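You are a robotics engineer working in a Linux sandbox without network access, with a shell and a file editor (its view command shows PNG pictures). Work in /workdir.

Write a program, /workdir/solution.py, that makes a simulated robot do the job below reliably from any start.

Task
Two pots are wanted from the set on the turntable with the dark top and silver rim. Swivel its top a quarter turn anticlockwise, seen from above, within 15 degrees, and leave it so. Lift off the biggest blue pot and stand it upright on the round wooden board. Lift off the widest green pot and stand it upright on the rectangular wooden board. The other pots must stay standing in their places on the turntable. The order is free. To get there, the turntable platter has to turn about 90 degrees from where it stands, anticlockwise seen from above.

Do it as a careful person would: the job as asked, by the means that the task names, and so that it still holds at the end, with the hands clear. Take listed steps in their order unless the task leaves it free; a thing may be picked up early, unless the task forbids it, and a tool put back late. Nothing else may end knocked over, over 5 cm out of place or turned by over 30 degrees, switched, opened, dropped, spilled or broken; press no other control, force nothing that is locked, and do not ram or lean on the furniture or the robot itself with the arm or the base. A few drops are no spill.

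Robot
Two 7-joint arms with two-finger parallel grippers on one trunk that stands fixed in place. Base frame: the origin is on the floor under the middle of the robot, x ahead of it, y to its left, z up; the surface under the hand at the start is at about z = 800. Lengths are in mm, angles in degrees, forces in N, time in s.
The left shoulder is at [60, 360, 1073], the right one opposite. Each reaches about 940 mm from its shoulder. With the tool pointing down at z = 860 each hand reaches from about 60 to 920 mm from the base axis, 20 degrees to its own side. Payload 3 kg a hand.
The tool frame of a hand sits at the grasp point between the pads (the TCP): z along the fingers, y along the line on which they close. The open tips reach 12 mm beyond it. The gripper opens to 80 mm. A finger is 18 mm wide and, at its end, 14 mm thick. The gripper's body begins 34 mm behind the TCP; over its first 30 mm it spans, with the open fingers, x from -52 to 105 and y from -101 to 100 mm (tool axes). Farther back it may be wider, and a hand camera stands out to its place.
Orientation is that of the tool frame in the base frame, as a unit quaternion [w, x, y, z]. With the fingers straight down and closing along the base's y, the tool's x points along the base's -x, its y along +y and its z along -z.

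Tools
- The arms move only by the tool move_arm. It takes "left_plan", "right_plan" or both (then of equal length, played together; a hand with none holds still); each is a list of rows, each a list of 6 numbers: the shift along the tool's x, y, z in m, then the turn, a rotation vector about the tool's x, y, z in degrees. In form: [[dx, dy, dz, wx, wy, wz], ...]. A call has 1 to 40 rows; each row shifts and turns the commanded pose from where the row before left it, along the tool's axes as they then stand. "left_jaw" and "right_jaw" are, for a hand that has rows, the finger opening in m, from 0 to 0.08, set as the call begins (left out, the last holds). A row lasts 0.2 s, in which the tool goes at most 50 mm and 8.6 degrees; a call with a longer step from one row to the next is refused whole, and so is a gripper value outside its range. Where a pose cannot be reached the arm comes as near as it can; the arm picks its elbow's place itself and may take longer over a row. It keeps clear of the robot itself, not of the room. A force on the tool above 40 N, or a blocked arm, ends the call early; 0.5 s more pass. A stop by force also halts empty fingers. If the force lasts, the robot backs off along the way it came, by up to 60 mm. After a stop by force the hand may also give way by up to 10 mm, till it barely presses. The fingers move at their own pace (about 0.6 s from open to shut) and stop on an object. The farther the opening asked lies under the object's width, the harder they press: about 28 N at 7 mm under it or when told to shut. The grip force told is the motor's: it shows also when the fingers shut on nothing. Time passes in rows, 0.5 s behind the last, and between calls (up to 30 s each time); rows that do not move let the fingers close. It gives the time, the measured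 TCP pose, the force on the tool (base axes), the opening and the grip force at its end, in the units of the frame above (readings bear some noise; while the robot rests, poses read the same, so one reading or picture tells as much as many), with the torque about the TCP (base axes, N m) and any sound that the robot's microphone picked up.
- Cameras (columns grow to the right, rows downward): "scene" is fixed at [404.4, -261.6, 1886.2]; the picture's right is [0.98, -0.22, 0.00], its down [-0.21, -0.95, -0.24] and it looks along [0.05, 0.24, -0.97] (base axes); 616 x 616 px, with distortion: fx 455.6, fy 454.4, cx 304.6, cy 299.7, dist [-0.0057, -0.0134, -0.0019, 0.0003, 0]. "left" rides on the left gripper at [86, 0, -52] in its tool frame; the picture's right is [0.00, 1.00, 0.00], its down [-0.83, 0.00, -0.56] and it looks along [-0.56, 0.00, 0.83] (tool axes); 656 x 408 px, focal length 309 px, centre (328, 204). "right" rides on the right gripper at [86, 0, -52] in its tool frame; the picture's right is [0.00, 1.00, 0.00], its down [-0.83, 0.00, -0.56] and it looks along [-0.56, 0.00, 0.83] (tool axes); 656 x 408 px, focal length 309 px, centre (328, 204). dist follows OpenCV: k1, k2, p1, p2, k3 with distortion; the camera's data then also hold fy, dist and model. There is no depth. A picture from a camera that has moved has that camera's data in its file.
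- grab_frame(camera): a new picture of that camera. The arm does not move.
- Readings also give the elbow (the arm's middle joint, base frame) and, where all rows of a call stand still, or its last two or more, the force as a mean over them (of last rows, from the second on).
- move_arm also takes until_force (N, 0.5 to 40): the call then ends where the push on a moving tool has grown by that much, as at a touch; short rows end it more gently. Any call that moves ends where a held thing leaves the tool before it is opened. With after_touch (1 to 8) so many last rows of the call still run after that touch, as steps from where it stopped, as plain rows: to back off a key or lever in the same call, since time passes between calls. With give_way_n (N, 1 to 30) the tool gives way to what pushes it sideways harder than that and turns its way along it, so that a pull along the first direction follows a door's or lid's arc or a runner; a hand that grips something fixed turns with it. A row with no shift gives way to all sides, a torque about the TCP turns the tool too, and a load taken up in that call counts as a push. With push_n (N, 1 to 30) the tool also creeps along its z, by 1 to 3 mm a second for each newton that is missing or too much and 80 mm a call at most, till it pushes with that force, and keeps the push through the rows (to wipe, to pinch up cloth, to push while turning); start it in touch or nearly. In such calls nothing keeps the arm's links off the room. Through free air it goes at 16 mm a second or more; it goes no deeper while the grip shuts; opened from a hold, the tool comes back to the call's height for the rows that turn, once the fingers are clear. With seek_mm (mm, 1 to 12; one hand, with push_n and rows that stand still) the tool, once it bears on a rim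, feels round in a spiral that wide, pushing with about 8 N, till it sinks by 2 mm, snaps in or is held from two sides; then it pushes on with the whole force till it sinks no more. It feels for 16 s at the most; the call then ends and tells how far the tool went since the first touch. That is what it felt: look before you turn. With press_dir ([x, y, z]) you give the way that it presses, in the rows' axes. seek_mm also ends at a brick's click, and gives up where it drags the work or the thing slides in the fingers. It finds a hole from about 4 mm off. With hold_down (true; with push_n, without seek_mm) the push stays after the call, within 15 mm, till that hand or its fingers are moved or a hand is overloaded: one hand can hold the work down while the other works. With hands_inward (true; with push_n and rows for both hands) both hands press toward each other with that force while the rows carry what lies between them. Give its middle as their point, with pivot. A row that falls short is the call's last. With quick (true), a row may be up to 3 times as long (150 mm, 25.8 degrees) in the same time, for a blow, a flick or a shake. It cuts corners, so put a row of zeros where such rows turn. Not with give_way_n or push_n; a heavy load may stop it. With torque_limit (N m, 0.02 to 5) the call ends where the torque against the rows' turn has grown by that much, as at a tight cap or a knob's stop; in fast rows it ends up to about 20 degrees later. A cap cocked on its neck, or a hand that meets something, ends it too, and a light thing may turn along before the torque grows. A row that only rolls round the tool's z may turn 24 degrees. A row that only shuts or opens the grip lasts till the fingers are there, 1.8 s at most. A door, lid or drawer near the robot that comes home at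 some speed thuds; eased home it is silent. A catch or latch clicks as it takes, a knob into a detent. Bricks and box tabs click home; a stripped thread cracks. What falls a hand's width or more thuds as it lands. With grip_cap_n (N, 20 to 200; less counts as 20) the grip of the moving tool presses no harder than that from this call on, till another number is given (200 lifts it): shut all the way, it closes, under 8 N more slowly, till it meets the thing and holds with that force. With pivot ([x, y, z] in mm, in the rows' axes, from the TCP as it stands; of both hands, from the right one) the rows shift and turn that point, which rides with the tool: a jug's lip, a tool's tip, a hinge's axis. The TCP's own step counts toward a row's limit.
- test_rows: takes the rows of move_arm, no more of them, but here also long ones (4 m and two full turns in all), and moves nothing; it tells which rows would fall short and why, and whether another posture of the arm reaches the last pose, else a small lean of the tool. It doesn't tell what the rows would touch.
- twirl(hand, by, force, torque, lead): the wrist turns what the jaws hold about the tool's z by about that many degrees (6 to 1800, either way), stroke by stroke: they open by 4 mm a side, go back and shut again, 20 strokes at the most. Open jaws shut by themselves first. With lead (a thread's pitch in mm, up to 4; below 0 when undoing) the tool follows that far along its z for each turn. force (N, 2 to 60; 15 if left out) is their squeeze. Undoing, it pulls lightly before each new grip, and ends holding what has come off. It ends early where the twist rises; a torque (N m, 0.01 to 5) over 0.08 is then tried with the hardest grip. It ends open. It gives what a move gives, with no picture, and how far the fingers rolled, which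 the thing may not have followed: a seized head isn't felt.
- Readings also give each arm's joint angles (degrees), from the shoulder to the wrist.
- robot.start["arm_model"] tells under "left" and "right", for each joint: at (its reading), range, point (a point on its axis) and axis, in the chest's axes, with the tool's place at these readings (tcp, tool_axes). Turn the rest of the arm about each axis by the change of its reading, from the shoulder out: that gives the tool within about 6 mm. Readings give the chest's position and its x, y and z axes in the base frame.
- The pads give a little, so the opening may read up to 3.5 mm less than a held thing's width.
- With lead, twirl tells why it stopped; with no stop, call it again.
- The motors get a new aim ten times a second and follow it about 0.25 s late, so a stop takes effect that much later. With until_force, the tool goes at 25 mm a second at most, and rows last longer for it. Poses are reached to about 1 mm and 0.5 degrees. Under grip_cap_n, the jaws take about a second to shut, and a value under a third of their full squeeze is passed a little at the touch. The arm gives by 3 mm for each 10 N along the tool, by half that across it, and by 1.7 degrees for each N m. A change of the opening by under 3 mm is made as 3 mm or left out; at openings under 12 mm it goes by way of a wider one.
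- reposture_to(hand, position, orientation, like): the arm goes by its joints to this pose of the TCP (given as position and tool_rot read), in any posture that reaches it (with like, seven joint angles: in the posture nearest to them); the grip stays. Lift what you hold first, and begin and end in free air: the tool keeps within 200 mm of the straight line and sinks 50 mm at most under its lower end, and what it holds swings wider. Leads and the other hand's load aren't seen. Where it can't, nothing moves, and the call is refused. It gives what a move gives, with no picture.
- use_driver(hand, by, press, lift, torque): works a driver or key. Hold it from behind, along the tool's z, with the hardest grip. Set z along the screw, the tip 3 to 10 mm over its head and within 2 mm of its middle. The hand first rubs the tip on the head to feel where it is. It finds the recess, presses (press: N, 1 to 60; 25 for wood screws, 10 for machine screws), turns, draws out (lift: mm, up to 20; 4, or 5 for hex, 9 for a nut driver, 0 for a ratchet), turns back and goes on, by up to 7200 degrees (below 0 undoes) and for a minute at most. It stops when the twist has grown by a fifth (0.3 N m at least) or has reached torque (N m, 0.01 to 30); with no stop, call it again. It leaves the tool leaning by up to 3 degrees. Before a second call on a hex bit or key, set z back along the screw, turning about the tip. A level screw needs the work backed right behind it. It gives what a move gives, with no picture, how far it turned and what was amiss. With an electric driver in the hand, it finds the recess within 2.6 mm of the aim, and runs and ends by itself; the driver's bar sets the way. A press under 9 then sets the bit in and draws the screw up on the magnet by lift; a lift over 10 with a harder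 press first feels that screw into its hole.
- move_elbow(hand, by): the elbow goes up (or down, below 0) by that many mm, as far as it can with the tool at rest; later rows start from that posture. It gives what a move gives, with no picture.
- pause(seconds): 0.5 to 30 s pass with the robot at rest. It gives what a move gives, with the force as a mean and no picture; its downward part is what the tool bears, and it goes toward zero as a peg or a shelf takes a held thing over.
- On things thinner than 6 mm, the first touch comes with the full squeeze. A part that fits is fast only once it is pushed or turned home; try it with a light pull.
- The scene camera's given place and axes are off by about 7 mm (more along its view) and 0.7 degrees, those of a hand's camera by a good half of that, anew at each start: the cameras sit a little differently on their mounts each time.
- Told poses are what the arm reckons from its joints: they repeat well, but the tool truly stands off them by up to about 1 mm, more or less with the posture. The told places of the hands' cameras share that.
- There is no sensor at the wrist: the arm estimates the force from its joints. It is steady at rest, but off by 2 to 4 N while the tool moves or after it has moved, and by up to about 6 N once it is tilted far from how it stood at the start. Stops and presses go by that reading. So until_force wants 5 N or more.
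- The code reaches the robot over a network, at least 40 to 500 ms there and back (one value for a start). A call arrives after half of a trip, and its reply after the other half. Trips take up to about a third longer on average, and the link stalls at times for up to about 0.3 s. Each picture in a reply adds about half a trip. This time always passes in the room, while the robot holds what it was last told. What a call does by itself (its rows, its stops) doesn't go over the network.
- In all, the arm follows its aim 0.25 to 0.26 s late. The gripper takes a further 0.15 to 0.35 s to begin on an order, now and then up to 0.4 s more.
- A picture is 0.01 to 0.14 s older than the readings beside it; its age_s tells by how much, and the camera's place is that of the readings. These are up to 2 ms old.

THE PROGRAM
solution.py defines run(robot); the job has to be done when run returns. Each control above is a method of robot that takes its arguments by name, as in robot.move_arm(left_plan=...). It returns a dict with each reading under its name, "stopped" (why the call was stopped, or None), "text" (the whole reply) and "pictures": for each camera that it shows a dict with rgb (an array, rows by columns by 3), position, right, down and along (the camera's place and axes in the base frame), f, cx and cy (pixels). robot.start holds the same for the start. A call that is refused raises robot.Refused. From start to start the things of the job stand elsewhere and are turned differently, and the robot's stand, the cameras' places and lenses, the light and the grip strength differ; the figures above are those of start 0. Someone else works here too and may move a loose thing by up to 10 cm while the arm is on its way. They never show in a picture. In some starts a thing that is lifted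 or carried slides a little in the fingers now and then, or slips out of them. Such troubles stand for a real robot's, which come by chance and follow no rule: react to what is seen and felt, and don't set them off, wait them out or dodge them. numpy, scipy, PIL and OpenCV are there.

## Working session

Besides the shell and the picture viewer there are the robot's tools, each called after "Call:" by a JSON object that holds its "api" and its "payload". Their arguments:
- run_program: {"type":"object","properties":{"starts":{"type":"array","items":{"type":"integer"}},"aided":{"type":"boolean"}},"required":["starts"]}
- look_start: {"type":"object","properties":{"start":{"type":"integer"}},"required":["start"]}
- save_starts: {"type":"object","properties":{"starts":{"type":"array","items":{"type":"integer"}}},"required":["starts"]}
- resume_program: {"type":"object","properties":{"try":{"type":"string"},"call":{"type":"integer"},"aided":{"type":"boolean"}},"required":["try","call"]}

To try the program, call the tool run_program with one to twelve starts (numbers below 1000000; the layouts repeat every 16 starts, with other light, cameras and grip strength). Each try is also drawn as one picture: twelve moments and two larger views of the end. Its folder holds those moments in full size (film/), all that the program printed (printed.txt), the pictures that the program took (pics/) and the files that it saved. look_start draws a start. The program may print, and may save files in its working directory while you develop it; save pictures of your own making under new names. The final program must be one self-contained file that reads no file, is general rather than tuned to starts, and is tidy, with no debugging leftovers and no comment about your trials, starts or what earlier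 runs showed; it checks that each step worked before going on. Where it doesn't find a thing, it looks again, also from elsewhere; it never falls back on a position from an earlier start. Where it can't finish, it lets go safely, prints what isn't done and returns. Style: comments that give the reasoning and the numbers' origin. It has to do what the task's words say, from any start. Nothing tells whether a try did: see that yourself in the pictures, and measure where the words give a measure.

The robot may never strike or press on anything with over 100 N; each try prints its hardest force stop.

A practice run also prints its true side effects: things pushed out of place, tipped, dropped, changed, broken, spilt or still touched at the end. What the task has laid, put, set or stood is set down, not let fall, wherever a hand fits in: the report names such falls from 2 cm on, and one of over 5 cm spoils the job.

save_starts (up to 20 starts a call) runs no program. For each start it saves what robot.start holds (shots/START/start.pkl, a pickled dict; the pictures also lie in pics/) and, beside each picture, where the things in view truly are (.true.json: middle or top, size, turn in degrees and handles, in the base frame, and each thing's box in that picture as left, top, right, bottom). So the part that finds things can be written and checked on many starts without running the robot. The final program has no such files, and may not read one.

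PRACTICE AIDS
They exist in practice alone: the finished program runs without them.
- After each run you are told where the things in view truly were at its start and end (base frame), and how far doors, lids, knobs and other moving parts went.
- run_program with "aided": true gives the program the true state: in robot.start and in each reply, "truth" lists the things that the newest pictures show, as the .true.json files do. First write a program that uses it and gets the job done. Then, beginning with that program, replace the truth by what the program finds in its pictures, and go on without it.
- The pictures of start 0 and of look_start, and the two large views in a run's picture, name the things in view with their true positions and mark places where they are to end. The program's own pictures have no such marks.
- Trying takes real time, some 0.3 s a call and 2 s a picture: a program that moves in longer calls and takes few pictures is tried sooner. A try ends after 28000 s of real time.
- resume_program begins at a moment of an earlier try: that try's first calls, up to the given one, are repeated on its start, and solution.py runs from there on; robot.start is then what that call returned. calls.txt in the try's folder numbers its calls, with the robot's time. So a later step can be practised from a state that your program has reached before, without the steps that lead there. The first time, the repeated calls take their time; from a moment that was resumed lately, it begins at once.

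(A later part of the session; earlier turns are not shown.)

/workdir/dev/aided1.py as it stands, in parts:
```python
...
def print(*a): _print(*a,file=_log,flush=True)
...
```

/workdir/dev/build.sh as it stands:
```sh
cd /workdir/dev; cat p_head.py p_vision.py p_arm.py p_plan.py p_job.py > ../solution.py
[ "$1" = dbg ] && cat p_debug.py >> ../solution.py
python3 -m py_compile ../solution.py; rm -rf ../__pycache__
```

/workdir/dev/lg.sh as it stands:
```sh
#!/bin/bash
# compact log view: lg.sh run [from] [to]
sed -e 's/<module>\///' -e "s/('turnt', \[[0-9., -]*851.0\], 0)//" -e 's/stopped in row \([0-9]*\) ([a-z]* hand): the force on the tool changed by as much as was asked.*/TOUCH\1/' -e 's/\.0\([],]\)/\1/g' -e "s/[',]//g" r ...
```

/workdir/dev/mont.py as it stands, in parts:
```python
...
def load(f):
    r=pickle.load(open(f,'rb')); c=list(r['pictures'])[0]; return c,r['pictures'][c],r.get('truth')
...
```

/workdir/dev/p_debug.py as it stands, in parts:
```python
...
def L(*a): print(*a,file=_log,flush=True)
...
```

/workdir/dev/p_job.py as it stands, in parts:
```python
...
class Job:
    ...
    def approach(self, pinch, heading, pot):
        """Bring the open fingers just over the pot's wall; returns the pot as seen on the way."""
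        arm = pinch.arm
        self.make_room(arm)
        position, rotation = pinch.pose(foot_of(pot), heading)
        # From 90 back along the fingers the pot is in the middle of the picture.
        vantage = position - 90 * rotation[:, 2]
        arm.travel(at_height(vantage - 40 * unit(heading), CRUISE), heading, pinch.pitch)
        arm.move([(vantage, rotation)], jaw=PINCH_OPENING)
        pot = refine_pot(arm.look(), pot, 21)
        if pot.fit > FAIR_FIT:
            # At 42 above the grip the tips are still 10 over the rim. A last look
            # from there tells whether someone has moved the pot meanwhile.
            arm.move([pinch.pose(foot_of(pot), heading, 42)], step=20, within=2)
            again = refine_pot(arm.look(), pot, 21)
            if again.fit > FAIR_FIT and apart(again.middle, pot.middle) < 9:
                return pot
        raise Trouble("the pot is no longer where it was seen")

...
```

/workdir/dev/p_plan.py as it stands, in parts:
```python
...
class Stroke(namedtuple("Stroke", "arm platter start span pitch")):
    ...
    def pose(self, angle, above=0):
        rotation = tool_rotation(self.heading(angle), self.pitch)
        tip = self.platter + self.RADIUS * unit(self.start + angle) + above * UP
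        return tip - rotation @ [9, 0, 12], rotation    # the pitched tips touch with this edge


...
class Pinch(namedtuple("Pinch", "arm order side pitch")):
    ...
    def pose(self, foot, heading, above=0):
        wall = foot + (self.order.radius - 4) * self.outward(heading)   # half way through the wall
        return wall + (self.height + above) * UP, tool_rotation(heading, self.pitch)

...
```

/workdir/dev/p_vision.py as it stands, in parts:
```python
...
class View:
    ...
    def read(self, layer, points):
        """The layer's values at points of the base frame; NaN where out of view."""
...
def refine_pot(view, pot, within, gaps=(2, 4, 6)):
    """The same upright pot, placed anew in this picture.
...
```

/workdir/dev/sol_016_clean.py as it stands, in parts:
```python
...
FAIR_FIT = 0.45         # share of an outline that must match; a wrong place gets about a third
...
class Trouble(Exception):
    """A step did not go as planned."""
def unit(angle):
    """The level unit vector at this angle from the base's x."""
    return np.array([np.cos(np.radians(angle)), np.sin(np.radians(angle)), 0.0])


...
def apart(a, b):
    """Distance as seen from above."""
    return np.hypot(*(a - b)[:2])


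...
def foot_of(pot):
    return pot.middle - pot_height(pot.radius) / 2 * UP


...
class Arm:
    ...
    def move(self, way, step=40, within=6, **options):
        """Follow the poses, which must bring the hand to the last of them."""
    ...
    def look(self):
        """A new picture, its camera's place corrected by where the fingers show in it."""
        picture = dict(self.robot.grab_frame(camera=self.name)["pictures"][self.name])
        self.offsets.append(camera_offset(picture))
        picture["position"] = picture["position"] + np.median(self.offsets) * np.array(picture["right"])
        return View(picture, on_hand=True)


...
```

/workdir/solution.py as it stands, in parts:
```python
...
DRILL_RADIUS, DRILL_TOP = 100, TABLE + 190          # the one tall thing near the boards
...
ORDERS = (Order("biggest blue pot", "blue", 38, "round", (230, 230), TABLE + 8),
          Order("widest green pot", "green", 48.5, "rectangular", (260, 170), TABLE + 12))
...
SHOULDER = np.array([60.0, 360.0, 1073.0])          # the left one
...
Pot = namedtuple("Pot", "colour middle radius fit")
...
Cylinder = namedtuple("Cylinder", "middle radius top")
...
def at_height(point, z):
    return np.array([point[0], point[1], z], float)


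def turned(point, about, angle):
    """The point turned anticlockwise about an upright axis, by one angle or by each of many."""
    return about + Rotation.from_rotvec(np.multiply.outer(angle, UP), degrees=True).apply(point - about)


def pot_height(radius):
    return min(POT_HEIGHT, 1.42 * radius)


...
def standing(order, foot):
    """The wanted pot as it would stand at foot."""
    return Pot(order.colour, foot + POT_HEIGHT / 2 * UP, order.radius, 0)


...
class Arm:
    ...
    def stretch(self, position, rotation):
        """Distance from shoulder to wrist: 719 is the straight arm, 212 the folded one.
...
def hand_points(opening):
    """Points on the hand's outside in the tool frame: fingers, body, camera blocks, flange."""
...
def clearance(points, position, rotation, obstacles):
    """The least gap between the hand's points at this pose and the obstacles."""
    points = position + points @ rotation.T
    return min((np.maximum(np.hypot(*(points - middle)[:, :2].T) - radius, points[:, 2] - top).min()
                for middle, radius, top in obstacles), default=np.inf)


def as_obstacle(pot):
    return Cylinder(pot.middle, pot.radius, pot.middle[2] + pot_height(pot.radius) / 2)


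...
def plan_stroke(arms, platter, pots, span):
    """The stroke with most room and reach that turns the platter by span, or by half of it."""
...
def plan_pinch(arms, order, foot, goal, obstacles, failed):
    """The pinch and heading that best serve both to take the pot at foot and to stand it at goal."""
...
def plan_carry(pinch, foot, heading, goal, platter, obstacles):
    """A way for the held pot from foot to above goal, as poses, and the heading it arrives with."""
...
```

Call:
{"api": "run_program", "payload": {"starts": [1014,1000,1004,1007], "aided": true}}

```text
start 1014: the program ran to its end; ended at 206 s after 105 calls; force stops 0; side effects: none; picture: runs/017_start1014/film.png
truly, at the start (base frame, mm): turntable platter middle [830.0, 0.0, 919.0], turned to -0.0 degrees (shut 0.0, open 90.0); large round pot middle [917.0, 97.0, 952.0], turned -88.0 degrees; wooden bat middle [330.0, -130.0, 804.0], turned -90.0 degrees; wide round pot middle [920.0, -16.0, 952.0], turned 84.0 degrees; clay board top [321.0, 214.0, 812.0], turned 113.0 degrees; drill clutch ring middle [613.0, 409.0, 958.0], turned to 320.4 degrees (shut 0.0, open 320.0); drill chuck with its bit middle [650.0, 415.0, 958.0], turned to 0.0 degrees (shut 0.0, open 90.0); cordless drill middle [558.0, 399.0, 893.0], turned 10.0 degrees; small round pot middle [749.0, -74.0, 946.0], turned -98.0 degrees; small round pot middle [768.0, -22.0, 946.0], turned -98.0 degrees; slant-mouthed pot middle [808.0, -69.0, 943.0], turned -98.0 degrees; wooden rib middle [530.0, 223.0, 803.0], turned -20.0 degrees; cut-out clay disc middle [600.0, -310.0, 809.0], turned -90.0 degrees; scrap dish middle [600.0, -330.0, 818.0], turned -90.0 degrees; cut-out clay disc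 middle [580.0, -330.0, 809.0], turned -90.0 degrees; cut-out clay disc middle [620.0, -330.0, 809.0], turned -90.0 degrees
truly, at the end (base frame, mm): turntable platter middle [830.0, 0.0, 919.0], turned to 91.9 degrees (shut 0.0, open 90.0); large round pot middle [327.0, -131.0, 835.0], turned -42.0 degrees; wooden bat middle [330.0, -130.0, 804.0], turned -90.0 degrees; wide round pot middle [321.0, 214.0, 839.0], turned 35.0 degrees; clay board top [321.0, 214.0, 812.0], turned 113.0 degrees; wheel speed dial middle [470.0, 622.0, 854.0], turned to 0.0 degrees (shut 0.0, open 240.0); water bowl middle [320.0, 680.0, 831.0], turned -90.0 degrees; drill clutch ring middle [613.0, 409.0, 958.0], turned to 320.4 degrees (shut 0.0, open 320.0)
truly, parts that move: turntable platter turns from 0 (shut) to 90 (open) degrees: -0 at the start, -0 to 91.9 on the way, 91.9 at the end; drill clutch ring turns from 0 (shut) to 320 (open) degrees: 320.4 at the start, 320.4 to 320.4 on the way, 320.4 at the end; drill chuck with its bit turns from 0 (shut) to 90 (open) degrees: 0 at the start, 0 to 0 on the way, 0 at the end; wheel speed dial turns from 0 (shut) to 240 (open) degrees: 0 at the start, 0 to 0 on the way, 0 at the end; drill direction selector slides from -4 (shut) to 4 (open) mm: 4 at the start, 4 to 4 on the way, 4 at the end; drill trigger slides from 0 (shut) to 8 (open) mm: -0 at the start, -0 to -0 on the way, -0 at the end
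The biggest blue pot stands on the round board.
The widest green pot stands on the rectangular board.
The turntable has turned by 92 degrees.

start 1000: the program ran to its end; ended at 208 s after 101 calls; force stops 0; side effects: none; picture: runs/017_start1000/film.png
truly, at the start (base frame, mm): turntable platter middle [830.0, 0.0, 919.0], turned to -0.0 degrees (shut 0.0, open 90.0); large round pot middle [857.0, 104.0, 952.0], turned -98.0 degrees; wooden bat middle [324.0, -16.0, 804.0], turned 11.0 degrees; wide round pot middle [929.0, -7.0, 952.0], turned 172.0 degrees; clay board top [312.0, 305.0, 812.0], turned -18.0 degrees; drill clutch ring middle [613.0, 409.0, 958.0], turned to 320.4 degrees (shut 0.0, open 320.0); drill direction selector middle [568.0, 405.0, 932.0], slid to 4.0 (shut -4.0, open 4.0); small round pot middle [749.0, -74.0, 946.0], turned -98.0 degrees; drill chuck with its bit middle [650.0, 415.0, 958.0], turned to 0.0 degrees (shut 0.0, open 90.0); small round pot middle [768.0, -22.0, 946.0], turned -98.0 degrees; cordless drill middle [558.0, 399.0, 893.0], turned 10.0 degrees; slant-mouthed pot middle [808.0, -69.0, 943.0], turned -98.0 degrees; wooden rib middle [530.0, 223.0, 803.0], turned -20.0 degrees; small round pot middle [814.0, 46.0, 946.0], turned -98.0 degrees; clay board middle [312.0, 305.0, 806.0], turned -16.0 degrees; cut-out clay disc middle [600.0, -310.0, 809.0], turned -90.0 degrees
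truly, at the end (base frame, mm): turntable platter middle [830.0, 0.0, 919.0], turned to 89.9 degrees (shut 0.0, open 90.0); large round pot middle [326.0, -18.0, 835.0], turned -34.0 degrees; wooden bat middle [324.0, -16.0, 804.0], turned 11.0 degrees; wide round pot middle [286.0, 309.0, 839.0], turned 128.0 degrees; clay board top [312.0, 305.0, 812.0], turned -18.0 degrees; wheel speed dial middle [470.0, 622.0, 854.0], turned to 0.0 degrees (shut 0.0, open 240.0); water bowl middle [320.0, 680.0, 831.0], turned -90.0 degrees; drill clutch ring middle [613.0, 409.0, 958.0], turned to 320.4 degrees (shut 0.0, open 320.0)
truly, parts that move: turntable platter turns from 0 (shut) to 90 (open) degrees: -0 at the start, -0.1 to 90.7 on the way, 89.9 at the end; drill clutch ring turns from 0 (shut) to 320 (open) degrees: 320.4 at the start, 320.4 to 320.4 on the way, 320.4 at the end; drill direction selector slides from -4 (shut) to 4 (open) mm: 4 at the start, 4 to 4 on the way, 4 at the end; drill chuck with its bit turns from 0 (shut) to 90 (open) degrees: 0 at the start, 0 to 0 on the way, 0 at the end; wheel speed dial turns from 0 (shut) to 240 (open) degrees: 0 at the start, 0 to 0 on the way, 0 at the end; drill trigger slides from 0 (shut) to 8 (open) mm: -0 at the start, -0 to -0 on the way, -0 at the end
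The biggest blue pot stands on the round board.
The widest green pot stands on the rectangular board.
The turntable has turned by 90 degrees.

start 1004: the program ran to its end; ended at 213 s after 104 calls; force stops 0; side effects: none; picture: runs/017_start1004/film.png
truly, at the start (base frame, mm): turntable platter middle [830.0, 50.0, 919.0], turned to -0.0 degrees (shut 0.0, open 90.0); large round pot middle [857.0, 154.0, 952.0], turned -98.0 degrees; wooden bat middle [313.0, -102.0, 804.0], turned -9.0 degrees; wide round pot middle [931.0, -13.0, 952.0], turned -2.0 degrees; clay board top [334.0, 338.0, 812.0], turned 66.0 degrees; drill clutch ring middle [613.0, 458.0, 958.0], turned to 320.4 degrees (shut 0.0, open 320.0); drill chuck with its bit middle [650.0, 465.0, 958.0], turned to 0.0 degrees (shut 0.0, open 90.0); cordless drill middle [558.0, 449.0, 893.0], turned 10.0 degrees; small round pot middle [749.0, -24.0, 946.0], turned -98.0 degrees; rolling pin middle [485.0, -290.0, 828.0], turned -90.0 degrees; cut-out clay disc middle [600.0, -260.0, 809.0], turned -90.0 degrees; cut-out clay disc middle [580.0, -280.0, 809.0], turned -90.0 degrees; scrap dish middle [600.0, -280.0, 818.0], turned -90.0 degrees; cut-out clay disc middle [620.0, -280.0, 809.0], turned -90.0 degrees; cut-out clay disc middle [600.0, -300.0, 809.0], turned -90.0 degrees; small round pot middle [768.0, 27.0, 946.0], turned -98.0 degrees
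truly, at the end (base frame, mm): turntable platter middle [830.0, 50.0, 919.0], turned to 88.3 degrees (shut 0.0, open 90.0); large round pot middle [323.0, -112.0, 835.0], turned -37.0 degrees; wooden bat middle [313.0, -102.0, 804.0], turned -9.0 degrees; wide round pot middle [310.0, 328.0, 839.0], turned -49.0 degrees; clay board top [334.0, 338.0, 812.0], turned 66.0 degrees; water spray bottle trigger middle [429.0, -901.0, 980.0], turned to -0.0 degrees (shut 0.0, open 20.0); wheel speed dial middle [470.0, 672.0, 854.0], turned to 0.0 degrees (shut 0.0, open 240.0); drill clutch ring middle [613.0, 458.0, 958.0], turned to 320.4 degrees (shut 0.0, open 320.0); water bowl middle [320.0, 730.0, 831.0], turned -90.0 degrees
truly, parts that move: turntable platter turns from 0 (shut) to 90 (open) degrees: -0 at the start, -0.1 to 88.3 on the way, 88.3 at the end; drill clutch ring turns from 0 (shut) to 320 (open) degrees: 320.4 at the start, 320.4 to 320.4 on the way, 320.4 at the end; drill chuck with its bit turns from 0 (shut) to 90 (open) degrees: 0 at the start, 0 to 0 on the way, 0 at the end; wheel speed dial turns from 0 (shut) to 240 (open) degrees: 0 at the start, 0 to 0 on the way, 0 at the end; drill direction selector slides from -4 (shut) to 4 (open) mm: 4 at the start, 4 to 4 on the way, 4 at the end; drill trigger slides from 0 (shut) to 8 (open) mm: -0 at the start, -0 to -0 on the way, -0 at the end; water spray bottle trigger turns from 0 (shut) to 20 (open) degrees: -0 at the start, -0 to -0 on the way, -0 at the end
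The biggest blue pot stands on the round board.
The widest green pot stands on the rectangular board.
The turntable has turned by 90 degrees.

start 1007: the program ran to its end; ended at 189 s after 102 calls; force stops 0; side effects: none; picture: runs/017_start1007/film.png
truly, at the start (base frame, mm): turntable platter middle [930.0, -100.0, 919.0], turned to -0.0 degrees (shut 0.0, open 90.0); large round pot middle [957.0, 4.0, 952.0], turned -98.0 degrees; wooden bat middle [405.0, -362.0, 804.0], turned -7.0 degrees; wide round pot middle [1003.0, -67.0, 952.0], turned -98.0 degrees; clay board top [388.0, 219.0, 812.0], turned 80.0 degrees; drill direction selector middle [668.0, 304.0, 932.0], slid to 4.0 (shut -4.0, open 4.0); drill clutch ring middle [713.0, 308.0, 958.0], turned to 320.4 degrees (shut 0.0, open 320.0); drill chuck with its bit middle [750.0, 315.0, 958.0], turned to 0.0 degrees (shut 0.0, open 90.0); cordless drill middle [658.0, 299.0, 893.0], turned 10.0 degrees; wooden rib middle [630.0, 122.0, 803.0], turned -20.0 degrees; rolling pin middle [585.0, -440.0, 828.0], turned -90.0 degrees; clay board middle [388.0, 219.0, 806.0], turned 82.0 degrees; cut-out clay disc middle [680.0, -430.0, 809.0], turned -90.0 degrees; cut-out clay disc middle [700.0, -410.0, 809.0], turned -90.0 degrees; scrap dish middle [700.0, -430.0, 818.0], turned -90.0 degrees; small round pot middle [849.0, -174.0, 946.0], turned -98.0 degrees
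truly, at the end (base frame, mm): turntable platter middle [930.0, -100.0, 919.0], turned to 95.3 degrees (shut 0.0, open 90.0); large round pot middle [400.0, -371.0, 835.0], turned 109.0 degrees; wooden bat middle [405.0, -362.0, 804.0], turned -7.0 degrees; wide round pot middle [382.0, 216.0, 839.0], turned 21.0 degrees; clay board top [388.0, 219.0, 812.0], turned 80.0 degrees; water bowl middle [420.0, 580.0, 831.0], turned -90.0 degrees
truly, parts that move: turntable platter turns from 0 (shut) to 90 (open) degrees: -0 at the start, -0.1 to 95.3 on the way, 95.3 at the end; drill direction selector slides from -4 (shut) to 4 (open) mm: 4 at the start, 4 to 4 on the way, 4 at the end; drill clutch ring turns from 0 (shut) to 320 (open) degrees: 320.4 at the start, 320.4 to 320.4 on the way, 320.4 at the end; drill chuck with its bit turns from 0 (shut) to 90 (open) degrees: 0 at the start, 0 to 0 on the way, 0 at the end; wheel speed dial turns from 0 (shut) to 240 (open) degrees: 0 at the start, 0 to 0 on the way, 0 at the end; drill trigger slides from 0 (shut) to 8 (open) mm: -0 at the start, -0 to -0 on the way, -0 at the end
The biggest blue pot stands on the round board.
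The widest green pot stands on the rectangular board.
The turntable has turned by 96 degrees.
```

```bash
cd /workdir; for s in 1000 1004; do echo == $s; bash dev/lg.sh 017_start$s 55 92 | grep -A1 -E "search_board|aim_at_board|let_go/look|plan_pinch" | cut -c1-210; done; echo == 1007; bash dev/lg.sh 017_start1007 20 80 | grep -v -E "find_|park|travel" | cut -c1-190
```

```text
== 1000
57 PIC scene deliver/search_board/views [(turnt [830 0 919] 90.0) (large [326 -18 835] 0) (woode [324 -16 804] 0) (wide  [837 99 952] 0)]
  find_board 0.7s ([308. 296. 812.] 165 0.97)
--
  plan_pinch 0.2s ((left green 1 35) -18.55)
60 132.6 make_room/park/travel r [330.3 -599.8 1249.7] F [0.5 -0.8 -0.4] w 80.0 q [-39 -35 -2 126 -1 89 -40]  
--
81 PIC left transfer/aim_at_board/look [(turnt [830 0 919] 89.9) (large [326 -18 835] 0) (woode [324 -16 804] 0) (wide  [300 294 923] 23) (clay  [312 305 806] 0)]
  find_board 0.1s ([304. 304. 812.] 165 0.92)
82 171.3 deliver/transfer/aim_at_board l [317.2 261.6 926.3] F [0.9 -2.6 -1.3] w 9.4 q [-14 -15 26 156 22 72 -168]  
83 173.0 deliver/transfer/set_down l [316.7 261.3 878.2] F [1 -3.3 -0.7] w 9.4 q [-14 -7 27 158 22 62 -167]  
--
89 PIC left set_down/let_go/look [(turnt [830 0 919] 89.9) (large [326 -18 835] 0) (woode [324 -16 804] 0) (wide  [286 309 839] 0) (clay  [312 305 806] 0)]
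  refine g48@[287. 308. 839.]:0.92
== 1004
58 PIC scene deliver/search_board/views [(turnt [830 50 919] 88.1) (large [323 -112 835] 0) (woode [313 -102 804] 0) (wide  [896 149 952] 0)]
  find_board 0.6s ([336. 328. 812.] 69 0.97)
--
  plan_pinch 0.2s ((left green 1 30) -14.02)
62 132.7 transfer/approach/travel l [817.2 216.6 1099.4] F [0.5 0 -1.2] w 79.6 q [11 25 -1 90 4 35 -6]  
--
82 PIC left transfer/aim_at_board/look [(turnt [830 50 919] 88.3) (large [323 -112 835] 0) (woode [313 -102 804] 0) (wide  [335 323 920] 16) (clay  [334 338 806] 0)]
  find_board 0.1s ([316. 332. 812.] 69 0.93)
83 167.0 deliver/transfer/aim_at_board l [334.4 290.7 922.9] F [1 -0.9 1] w 9.6 q [4 -16 2 158 16 65 -161]  
84 168.5 deliver/transfer/set_down l [333.1 291.8 875.8] F [-0.5 -1 1.1] w 9.6 q [4 -8 2 160 18 56 -164]  
--
90 PIC left set_down/let_go/look [(turnt [830 50 919] 88.3) (large [323 -112 835] 0) (woode [313 -102 804] 0) (wide  [310 328 839] 0) (clay  [334 338 806] 0)]
  refine g48@[310. 327. 839.]:0.59
== 1007
20 PIC scene deliver/search_board/views [(turnt [930 -100 919] 85.5) (large [828 -65 952] 0) (woode [405 -362 804] 0) (wide  [903 -25 952] 0)]
22 PIC right survey_turntable/look_down/look [(turnt [930 -100 919] 85.5) (large [828 -65 952] 0) (woode [405 -362 804] 0) (wide  [903 -25 952] 0) ]
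  plan_pinch 0.2s ((right blue -1 15) -8.81)
24 56.3 deliver/transfer/approach r [797.7 -93.9 1046.6] F [-0.3 1.2 -0.5] w 29.8 q [27 39 -9 70 -2 59 31]  
25 PIC right transfer/approach/look [(turnt [930 -100 919] 85.5) (large [828 -65 952] 0) (woode [405 -362 804] 0) (wide  [903 -25 952] 0) ]
  refine b38@[820. -64. 952.]:0.87
26 57.6 deliver/transfer/approach r [814.5 -97.5 1002.4] F [0.6 -1.1 -0.5] w 29.8 q [26 44 -9 67 -2 56 30]  
27 PIC right transfer/approach/look [(turnt [930 -100 919] 85.5) (large [828 -65 952] 0) (woode [405 -362 804] 0) (wide  [903 -25 952] 0) ]
  refine b38@[819. -65. 952.]:0.80
28 test every row is in reach
29 60.6 deliver/transfer/take r [814.3 -97.7 960.1] F [1.1 1.3 -1] w 29.8 q [26 46 -8 70 -2 51 30]  
30 61.5 deliver/transfer/take r [810.8 -97.5 959.5] F [1.1 -0.3 -1.9] w 29.8 q [26 45 -8 72 -1 50 30]  
39 71.7 take/ease_shut/grip r [811.4 -97.4 959.2] F [0 1.6 -0.9] w 6.8 q [26 46 -8 71 -2 50 30]  
40 73.4 deliver/transfer r [813.8 -97.7 1026.5] F [1.5 -1.3 -1.2] w 6.8 q [26 43 -9 66 -2 58 30]  
41 79.5 deliver/transfer r [446.1 -368.7 921.6] F [0.2 0 -2.1] w 6.8 q [-2 -11 -3 156 24 38 -113]  
42 PIC right transfer/aim_at_board/look [(turnt [930 -100 919] 88.7) (large [411 -369 917] 7) (woode [405 -362 804] 0) (wide  [899 -27 952] 0)]
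43 80.5 deliver/transfer/aim_at_board r [438.5 -368.6 919.5] F [1 0.5 -2.7] w 6.8 q [-2 -12 -3 158 24 37 -113]  
44 81.8 deliver/transfer/set_down r [437.1 -368.9 868.5] F [0.9 1.7 -2.8] w 6.8 q [0 -3 -4 158 31 29 -120]  
45 86.2 transfer/set_down/touch_down r [437.6 -369.5 841.7] F [0.8 1.1 -0.6] w 6.8 q [1 2 -3 157 37 25 -125] TOUCH19
46 87.4 transfer/set_down/touch_down r [437.6 -369.5 841.6] F [0.4 1 -0.3] w 6.8 q [1 2 -3 157 37 25 -125] TOUCH3
47 88.6 set_down/let_go/grip r [437.6 -369.5 841.6] F [0.8 1.2 0.1] w 14.6 q [1 2 -3 157 37 25 -125]  
48 89.7 set_down/let_go/grip r [437.6 -369.5 841.6] F [0.9 1.1 0] w 43.6 q [1 2 -3 157 37 25 -125]  
49 92.1 set_down/let_go/rise r [437.1 -369.2 911.2] F [-0.7 -1.5 -0.7] w 43.6 q [-1 -11 -4 158 24 36 -114]  
50 PIC right set_down/let_go/look [(turnt [930 -100 919] 88.7) (large [400 -371 835] 0) (woode [405 -362 804] 0) (wide  [899 -27 952] 0)]
  refine b38@[ 394. -378.  835.]:0.88
51 93.8 deliver/transfer/rise r [437.8 -369.6 961.5] F [1.2 0.5 -1.3] w 43.6 q [-3 -19 -4 156 19 45 -109]  
52 95.1 deliver/transfer/withdraw r [437.5 -369.3 1100.6] F [1.2 -1 -0.1] w 43.6 q [-4 -31 -4 145 14 68 -101]  
54 98.9 on_board/look_down/grip r [582.5 -372.1 1147.5] F [0.8 -0.6 -1.8] w 79.6 q [8 -7 -8 115 -1 72 -179]  
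55 PIC right on_board/look_down/look [(turnt [930 -100 919] 88.7) (large [400 -371 835] 0) (woode [405 -362 804] 0) (wide  [899 -27 952] 0)]
  refine b38@[ 401. -373.  835.]:0.84
57 PIC scene deliver/search_board/views [(turnt [930 -100 919] 88.7) (large [400 -371 835] 0) (woode [405 -362 804] 0) (wide  [899 -27 952] 0)]
59 PIC right survey_turntable/look_down/look [(turnt [930 -100 919] 88.7) (large [400 -371 835] 0) (woode [405 -362 804] 0) (wide  [899 -27 952] 0) ]
  plan_pinch 0.2s ((right green 1 40) 41.92)
61 113.7 deliver/transfer/approach r [827.1 -27.7 1038.7] F [-0.6 0.7 -0.9] w 30.0 q [16 40 9 79 19 24 -35]  
62 PIC right transfer/approach/look [(turnt [930 -100 919] 88.7) (large [400 -371 835] 0) (woode [405 -362 804] 0) (wide  [899 -27 952] 0) ]
  refine g48@[887. -35. 952.]:0.91
63 115.0 deliver/transfer/approach r [857 -2.1 1012.1] F [-0.3 0.2 -1.3] w 30.0 q [19 51 7 64 16 28 -32]  
64 PIC right transfer/approach/look [(turnt [930 -100 919] 88.7) (large [400 -371 835] 0) (woode [405 -362 804] 0) (wide  [899 -27 952] 0) ]
  refine g48@[887. -33. 952.]:0.79
65 test every row is in reach
66 118.0 deliver/transfer/take r [857.6 -1 969.3] F [-1.1 1.8 -0.4] w 30.0 q [19 54 8 65 16 24 -34]  
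67 118.9 deliver/transfer/take r [857.7 1.6 969.9] F [-0.2 -0.4 -0.7] w 30.0 q [19 54 8 64 16 25 -33]  
76 129.2 take/ease_shut/grip r [857.8 2.4 968.7] F [1.3 -0.9 -0.8] w 12.0 q [19 54 8 64 17 25 -33]  
77 131.0 deliver/transfer r [856.4 -1.2 1035.4] F [-0.9 -0.2 -0.8] w 12.0 q [19 49 7 64 15 30 -31]  
78 137.5 deliver/transfer r [361.9 230.7 929.2] F [-0.7 0.8 -3.3] w 12.0 q [72 26 -1 121 51 -9 -42]  
79 PIC right transfer/aim_at_board/look [(turnt [930 -100 919] 95.3) (large [400 -371 835] 0) (woode [405 -362 804] 0) (wide  [400 207 919] 12) (clay  [388 219 806] 0)]
80 138.5 deliver/transfer/aim_at_board r [342.2 229.6 929.7] F [-1.2 -1.2 -2.3] w 12.0 q [70 24 3 123 51 -12 -42]  
```

```bash
cd /workdir; cat > dev/e5.py <<'E'
# error of overhead survey vs approach view, along / across heading
import glob,re,numpy as np,sys,ast
rows=[]
def vec(s): return np.array([float(x) for x in s.split()])
for d in sorted(glob.glob('/workdir/runs/0*')):
    try: L=open(d+'/log.txt').read().split('\n')
    except: continue
    last=None
    for i,l in enumerate(L):
        if l.startswith('  find_pots'): last=l
        m=re.match(r'  plan_pinch \S+ \(\((\w+) (\S+) (-?1) (\d+)\) (\S+)\)',l)
        if not m: continue
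        arm,col,side,pitch,h=m.groups(); col='b' if col in('blue','38') else 'g'; h=np.radians(float(h))
        c=[(int(r),vec(v)) for k,r,v in re.findall(r'([bg])(\d+)@\[([^\]]+)\]',last) if k==col]
        if not c: continue
        ov=max(c,key=lambda x:x[0])[1]
        ap=[(L[k],L[k+1]) for k in range(i,min(i+14,len(L)-1)) if 'PIC' in L[k] and 'approach' in L[k]]
        if len(ap)<2 or '[(' not in ap[0][0]: continue
        T={t[0]:t[1] for t in ast.literal_eval(ap[0][0][ap[0][0].index('[('):])}
        t=np.array(T['large' if col=='b' else 'wide '])
        u=np.array([np.cos(h),np.sin(h),0]); w=np.array([-u[1],u[0],0])
        a=[vec(re.search(r'\[([^\]]+)\]',x[1]).group(1)) for x in ap[:2]]
        g=[re.search(r' w (\S+)',x).group(1) for x in L[i:i+22] if 'ease_shut' in x]
        r=[int(pitch)]+[(e-t)@k for e in (ov,a[0],a[1]) for k in (u,w)]
        rows.append(r)
        if len(sys.argv)>1: print(d.split('/')[-1],arm[0],col,side,' '.join('%5.0f'%x for x in r),g)
R=np.array(rows); print(len(R))
for lo,hi in((0,10),(15,20),(25,40)):
    S=R[(R[:,0]>=lo)&(R[:,0]<=hi)]; print(lo,hi,len(S),'mean',S.mean(0).round(1),'rms',np.sqrt((S**2).mean(0)).round(1),'max',abs(S).max(0).round(0),'mix',np.sqrt((((S[:,1]+S[:,3])/2)**2).mean()).round(1))
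E
python3 dev/e5.py v
```

```text
014_start0 l b 1     0    -1     4     4     0     6    -2 ['5.2']
014_start0 l b -1     0    -2    -1     6     2     5     2 ['6.5']
014_start0 l g -1    15    -5    -1     2     1     3     3 ['5.5']
014_start10 l b 1     0    -5    -5     3     1     4     3 ['5.9']
014_start10 l g 1    15    -6    -1     4     1     5     1 ['5.6']
014_start10 r g 1    40    -3     0     1    -1     7    -1 ['5.6']
014_start10 r g -1     0    -5    -3    -6    -0    -5    -0 []
014_start10 r g 1     0    -5    -3    -5     2    -4     1 []
014_start10 r g -1     0    -5    -3    -5    -1    -4    -0 []
014_start10 r g 1     0    -4    -3    -5     2    -3     1 []
014_start11 l b 1     0     3     1     2     3     1     4 ['6.6']
014_start11 l b -1     0     3     0     0     0     1     1 ['6.9']
014_start11 l g 1    20     1     0    -2     2     0     2 ['7.5']
014_start11 l g -1    20     1     0     0     0    -1    -0 ['6.0']
014_start3 l b 1     5     2    -0     0     1     1     3 ['5.6']
014_start3 l g 1    20     1     2     0     3     2     2 ['5.6']
014_start3 r g 1     0     1    -2    -4     4    -4     3 ['7.6']
014_start9 l b -1     0    -2    -1    -1     2    -3     3 ['6.5']
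014_start9 l b 1     0    -1     0     0     0    -1     0 ['5.7']
014_start9 r g 1    20     0     0    -2     4    -3     5 ['7.6']
014_start9 r g 1    20     1     1    -2     4    -1     3 ['7.8']
015_start10 l b 1     0    -5    -5     3     3     5     4 ['5.9']
015_start10 l g 1    10    -6     2     4     0     4     2 ['7.0']
015_start10 r g 1     0    -2     4     8     4     5     2 ['7.7']
015_start13 r b 1     0    -1    -2     4    -1     4     0 ['5.2']
015_start13 r g 1    40    -4    -3     3    -1     7     2 ['6.2']
015_start13 r g -1    40    -1    -4     3     3     5     2 ['10.4']
015_start5 l b 1     0    -1    -2     1    -3     0    -5 ['5.6']
015_start5 l b -1     0    -1     2    -4    -1    -1    -2 []
015_start5 l b 1     0    -0     1    -4    -0    -6     1 []
015_start5 l b -1     0    -0     2    -3    -1     1     0 []
015_start5 r b -1     0     1     1    -3    -0    -1     1 []
015_start5 r b 1     0     1     0    -2    -1     1     1 []
015_start5 l g 1    20     0     0    -1    -0    -1     2 ['5.6']
015_start7 l b -1     0     1     1    -1     1    -2     2 ['5.8']
015_start7 l b 1     0     0     0    -1    -1    -1     0 ['5.6']
015_start7 l g -1    20    -1     1    -4     1    -4     3 ['5.6']
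015_start7 r g 1    20     0    -2     2     5     2     5 []
015_start7 r g -1    20    -0    -4     1     0    -0     1 ['8.1']
017_start1000 l b 1     0    -5    -0     3     0     2    -0 ['6.0']
017_start1000 l g 1    35    -2     0     0     2     5     4 ['9.4']
017_start1004 l b 1     0   -13    -0     9    -2     8    -0 ['5.6']
017_start1004 l g 1    30    -8     2     3     1     3     2 ['10.0']
017_start1007 r b -1    15    -2     2    -8    -0    -9    -1 ['6.8']
017_start1007 r g 1    40     4     3   -14     2   -13     4 ['12.0']
017_start1014 l b 1     0     1     0    -3     1    -2     2 ['6.1']
017_start1014 l g 1    25     1    -1    -5     2    -3     1 ['7.3']
47
0 10 28 mean [ 0.5 -1.8 -0.4  0.   0.6  0.4  1. ] rms [2.1 3.9 2.3 4.1 1.8 3.6 2.1] max [10. 13.  5.  9.  4.  8.  5.] mix 2.4
15 20 12 mean [18.8 -1.  -0.1 -0.8  1.7 -0.7  2. ] rms [18.9  2.4  1.6  3.1  2.4  3.5  2.7] max [20.  6.  4.  8.  5.  9.  5.] mix 1.9
25 40 7 mean [35.7 -1.9 -0.2 -1.3  1.   1.6  1.7] rms [36.2  4.   2.4  6.   1.8  6.9  2.4] max [40.  8.  4. 14.  3. 13.  4.] mix 2.3
```

```bash
cd /workdir; python3 - <<'E'
j=open('dev/p_job.py').read()
old=j[j.index("        pot = refine_pot(arm.look(), pot, 21)\n        if pot.fit"):j.index('        raise Trouble("the pot is no longer where it was seen")')]
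new='''        seen = refine_pot(arm.look(), pot, 21)
        if seen.fit > FAIR_FIT:
            # This slanted view is sure sideways but not in depth. The view from above had
            # the camera turned round, so along the heading their errors tend to cancel.
            depth = (pot.middle - seen.middle) @ unit(heading) / 2
            pot = seen._replace(middle=seen.middle + depth * unit(heading))
            # At 42 above the grip the tips are still 10 over the rim. A last look
            # from there tells whether someone has moved the pot meanwhile.
            arm.move([pinch.pose(foot_of(pot), heading, 42)], step=20, within=2)
            again = refine_pot(arm.look(), seen, 21)
            if again.fit > FAIR_FIT and apart(again.middle, seen.middle) < 10:
                return pot
'''
j=j.replace(old,new); open('dev/p_job.py','w').write(j)
E
ls shots | tr '\n' ' '; ls shots/0 shots/0/pics; python3 - <<'E'
import json,glob,numpy as np
for s in range(16):
    f=glob.glob('/workdir/shots/%d/**/*scene*.true.json'%s,recursive=True)
    if not f: continue
    t=json.load(open(f[0])); t=t if isinstance(t,list) else t.get('things',t)
    T={x['name']:np.array(x.get('centre',x.get('top',[0,0,0]))) for x in t}
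    p=T['turntable platter']
    print(s,p[:2],*[(n[:5],(T[n]-p)[:2].round().tolist()) for n in('large round pot','wide round pot','wooden bat','clay board') if n in T])
E
```

```text
0 1 10 11 12 13 14 15 2 3 4 5 6 7 8 9 shots/0:
pics
start.pkl

shots/0/pics:
000_left.json
000_left.png
000_left.true.json
000_right.json
000_right.png
000_right.true.json
000_scene.json
000_scene.png
000_scene.true.json
0 [880.   0.] ('large', [27.0, 104.0]) ('wide ', [73.0, 33.0]) ('woode', [-528.0, -175.0]) ('clay ', [-531.0, 169.0])
1 [830. -50.] ('large', [27.0, 104.0]) ('wide ', [73.0, 33.0]) ('woode', [-531.0, -185.0]) ('clay ', [-562.0, 272.0])
2 [880.   0.] ('large', [27.0, 104.0]) ('wide ', [73.0, 33.0]) ('woode', [-505.0, -199.0]) ('clay ', [-512.0, 203.0])
3 [880.   0.] ('large', [27.0, 104.0]) ('wide ', [73.0, 33.0]) ('woode', [-537.0, -104.0]) ('clay ', [-490.0, 170.0])
4 [830.   0.] ('large', [27.0, 104.0]) ('wide ', [73.0, 33.0]) ('woode', [-523.0, -239.0]) ('clay ', [-541.0, 154.0])
5 [880.   0.] ('large', [27.0, 104.0]) ('wide ', [73.0, 33.0]) ('woode', [-533.0, -184.0]) ('clay ', [-527.0, 109.0])
6 [830.   0.] ('large', [87.0, 97.0]) ('wide ', [90.0, -16.0]) ('woode', [-500.0, -130.0]) ('clay ', [-509.0, 214.0])
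7 [880.  50.] ('large', [27.0, 104.0]) ('wide ', [73.0, 33.0]) ('woode', [-516.0, -9.0]) ('clay ', [-502.0, 383.0])
8 [830.   0.] ('large', [27.0, 104.0]) ('wide ', [99.0, -7.0]) ('woode', [-506.0, -16.0]) ('clay ', [-518.0, 305.0])
9 [830. -50.] ('large', [27.0, 104.0]) ('wide ', [73.0, 33.0]) ('woode', [-516.0, -127.0]) ('clay ', [-519.0, 313.0])
10 [830.   0.] ('large', [27.0, 104.0]) ('wide ', [106.0, -16.0]) ('woode', [-518.0, -208.0]) ('clay ', [-470.0, 203.0])
11 [830.  50.] ('large', [27.0, 104.0]) ('wide ', [86.0, -30.0]) ('woode', [-518.0, -206.0]) ('clay ', [-509.0, 116.0])
12 [830.  50.] ('large', [27.0, 104.0]) ('wide ', [101.0, -63.0]) ('woode', [-517.0, -152.0]) ('clay ', [-496.0, 288.0])
13 [ 830. -100.] ('large', [27.0, 104.0]) ('wide ', [104.0, -50.0]) ('woode', [-517.0, -38.0]) ('clay ', [-517.0, 307.0])
14 [880.   0.] ('large', [27.0, 104.0]) ('wide ', [73.0, 33.0]) ('woode', [-500.0, -130.0]) ('clay ', [-521.0, 213.0])
15 [ 930. -100.] ('large', [27.0, 104.0]) ('wide ', [73.0, 33.0]) ('woode', [-525.0, -262.0]) ('clay ', [-542.0, 319.0])
```

```bash
cd /workdir; bash dev/build.sh; cat > dev/mc.py <<'E'
import sys,numpy as np
exec(open('/workdir/solution.py').read())
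from multiprocessing import Pool
class FA(Arm):
    def __init__(s,n): s.name=n; s.side=1 if n=='left' else -1; s.shoulder=SHOULDER*[1,s.side,1]
    def can_follow(s,way): return all(s.stretch(*p)<719 for p in way)
arms=[FA('left'),FA('right')]
def P(c,xy,r,pl): return Pot(c,pl+[xy[0],xy[1],pot_height(r)/2],r,1)
def one(seed):
    g=np.random.default_rng(seed)
    pl=np.array([g.choice([830,880,930],p=[.5,.35,.15]),g.choice([-100,-50,0,50,100]),925.])
    small=[('blue',(-81,-74),28),('blue',(-62,-22),28),('green',(-22,-69),25),('green',(-16,46),31)]
    while True:
        b=np.array([27,104.])+(g.random()<.5)*g.uniform(-70,70,2); w=np.array([73,33.])+(g.random()<.7)*g.uniform(-100,100,2)
        al=small+[('blue',b,38),('green',w,48.5)]
        if max(np.hypot(*b),np.hypot(*w))<135 and all(np.hypot(*(np.array(x[1])-y[1]))>x[2]+y[2]-3 for x in al[4:] for y in al if x is not y): break
    pots=[P(*x,pl) for x in al]
    drill=[Cylinder(at_height(pl+[-262,399,0],910),DRILL_RADIUS,DRILL_TOP)]
    while True:
        goals=[np.array([pl[0]-g.uniform(490,545),pl[1]-g.uniform(0,270),808]),np.array([pl[0]-g.uniform(470,565),pl[1]+g.uniform(100,390),812])]
        if apart(*goals)>260: break
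    info='%d pl%s b%s w%s'%(seed,pl[:2],b.round(),w.round())
    try:
        st=plan_stroke(arms,pl,pots,90); res=['span%d'%st.span]
        a=90+g.uniform(-5,5); pots=[p._replace(middle=turned(p.middle,pl,a)) for p in pots]; placed=[]
        for k,o in enumerate(ORDERS):
            pot=pots.pop(4); obs=drill+[as_obstacle(p) for p in pots+placed]+[Cylinder(pl,150,925)]
            try: pinch,h=plan_pinch(arms,o,foot_of(pot),goals[k],obs,[])
            except Trouble as t: res.append('FAIL '+str(t)); pots.append(pot); continue
            gap=clearance(hand_points(30),*pinch.pose(foot_of(pot),h),obs[:-1])
            try: way,arr=plan_carry(pinch,foot_of(pot),h,goals[k],pl,obs)
            except Trouble as t: res.append('FAIL '+str(t)+o.colour); continue
            res.append('%s%s p%d gap%.0f s%.0f%s'%(o.colour[0],pinch.arm.name[0],pinch.pitch,gap,pinch.arm.stretch(*pinch.pose(foot_of(pot),h,60)),' HIGH' if way[-2][0][2]>1000 else ''))
            placed.append(standing(o,goals[k]))
    except Trouble as t: res=['FAIL '+str(t)]
    return info+' | '+' | '.join(res)
if __name__=='__main__':
    with Pool() as p: R=p.map(one,range(int(sys.argv[1])))
    open('/tmp/mc.txt','w').write('\n'.join(R))
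    for k in('FAIL','HIGH','span45','p40','p35'): print(k,sum(k in r for r in R))
    print('\n'.join([r for r in R if 'FAIL' in r][:25]))
E
nproc; time OMP_NUM_THREADS=1 python3 dev/mc.py 300
```

```text
2
FAIL 16
HIGH 18
span45 25
p40 52
p35 44
5 pl[ 880. -100.] b[ 27. 104.] w[ 55. -58.] | span90 | bl p20 gap31 s687 | FAIL no grip on the widest green pot is free and within reach
46 pl[930. -50.] b[ 27. 104.] w[51. -2.] | span90 | bl p25 gap32 s690 | FAIL no grip on the widest green pot is free and within reach
106 pl[930.   0.] b[ 27. 104.] w[125. -36.] | span90 | bl p20 gap31 s685 | FAIL no grip on the widest green pot is free and within reach
108 pl[930. 100.] b[ 44. 109.] w[ 55. -43.] | span90 | bl p5 gap28 s688 | FAIL no grip on the widest green pot is free and within reach
119 pl[930.   0.] b[ 27. 104.] w[ 86. -64.] | span90 | bl p20 gap31 s686 | FAIL no grip on the widest green pot is free and within reach
120 pl[930. -50.] b[ 49. 115.] w[82.  8.] | span90 | bl p20 gap35 s688 | FAIL no grip on the widest green pot is free and within reach
122 pl[ 880. -100.] b[ 27. 104.] w[100. -39.] | span90 | bl p20 gap31 s686 | FAIL no grip on the widest green pot is free and within reach
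163 pl[ 880. -100.] b[ 27. 104.] w[ 47. -50.] | span90 | bl p20 gap31 s687 | FAIL no grip on the widest green pot is free and within reach
176 pl[930.  50.] b[ 27. 104.] w[ 79. -53.] | span45 | bl p15 gap30 s690 | FAIL no grip on the widest green pot is free and within reach
179 pl[ 930. -100.] b[91. 95.] w[91. -3.] | span90 | bl p25 gap35 s689 | FAIL no grip on the widest green pot is free and within reach
201 pl[ 930. -100.] b[ 27. 104.] w[ 95. -62.] | span90 | br p15 gap30 s689 | FAIL no grip on the widest green pot is free and within reach
205 pl[930.   0.] b[ 27. 104.] w[ 66. -48.] | span90 | bl p20 gap31 s686 | FAIL no grip on the widest green pot is free and within reach
231 pl[ 880. -100.] b[ 14. 111.] w[ 99. -40.] | span90 | br p0 gap16 s687 | FAIL no grip on the widest green pot is free and within reach
240 pl[880. -50.] b[ 27. 104.] w[ 56. -35.] | span90 | bl p15 gap30 s685 | FAIL no grip on the widest green pot is free and within reach
280 pl[930.   0.] b[ 27. 104.] w[ 39. -18.] | span90 | bl p20 gap31 s687 | FAIL no grip on the widest green pot is free and within reach
287 pl[930.  50.] b[ -6. 118.] w[110. -50.] | span45 | bl p15 gap30 s687 | FAIL no grip on the widest green pot is free and within reach
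real	1m8.518s
user	2m13.646s
sys	0m0.107s
```

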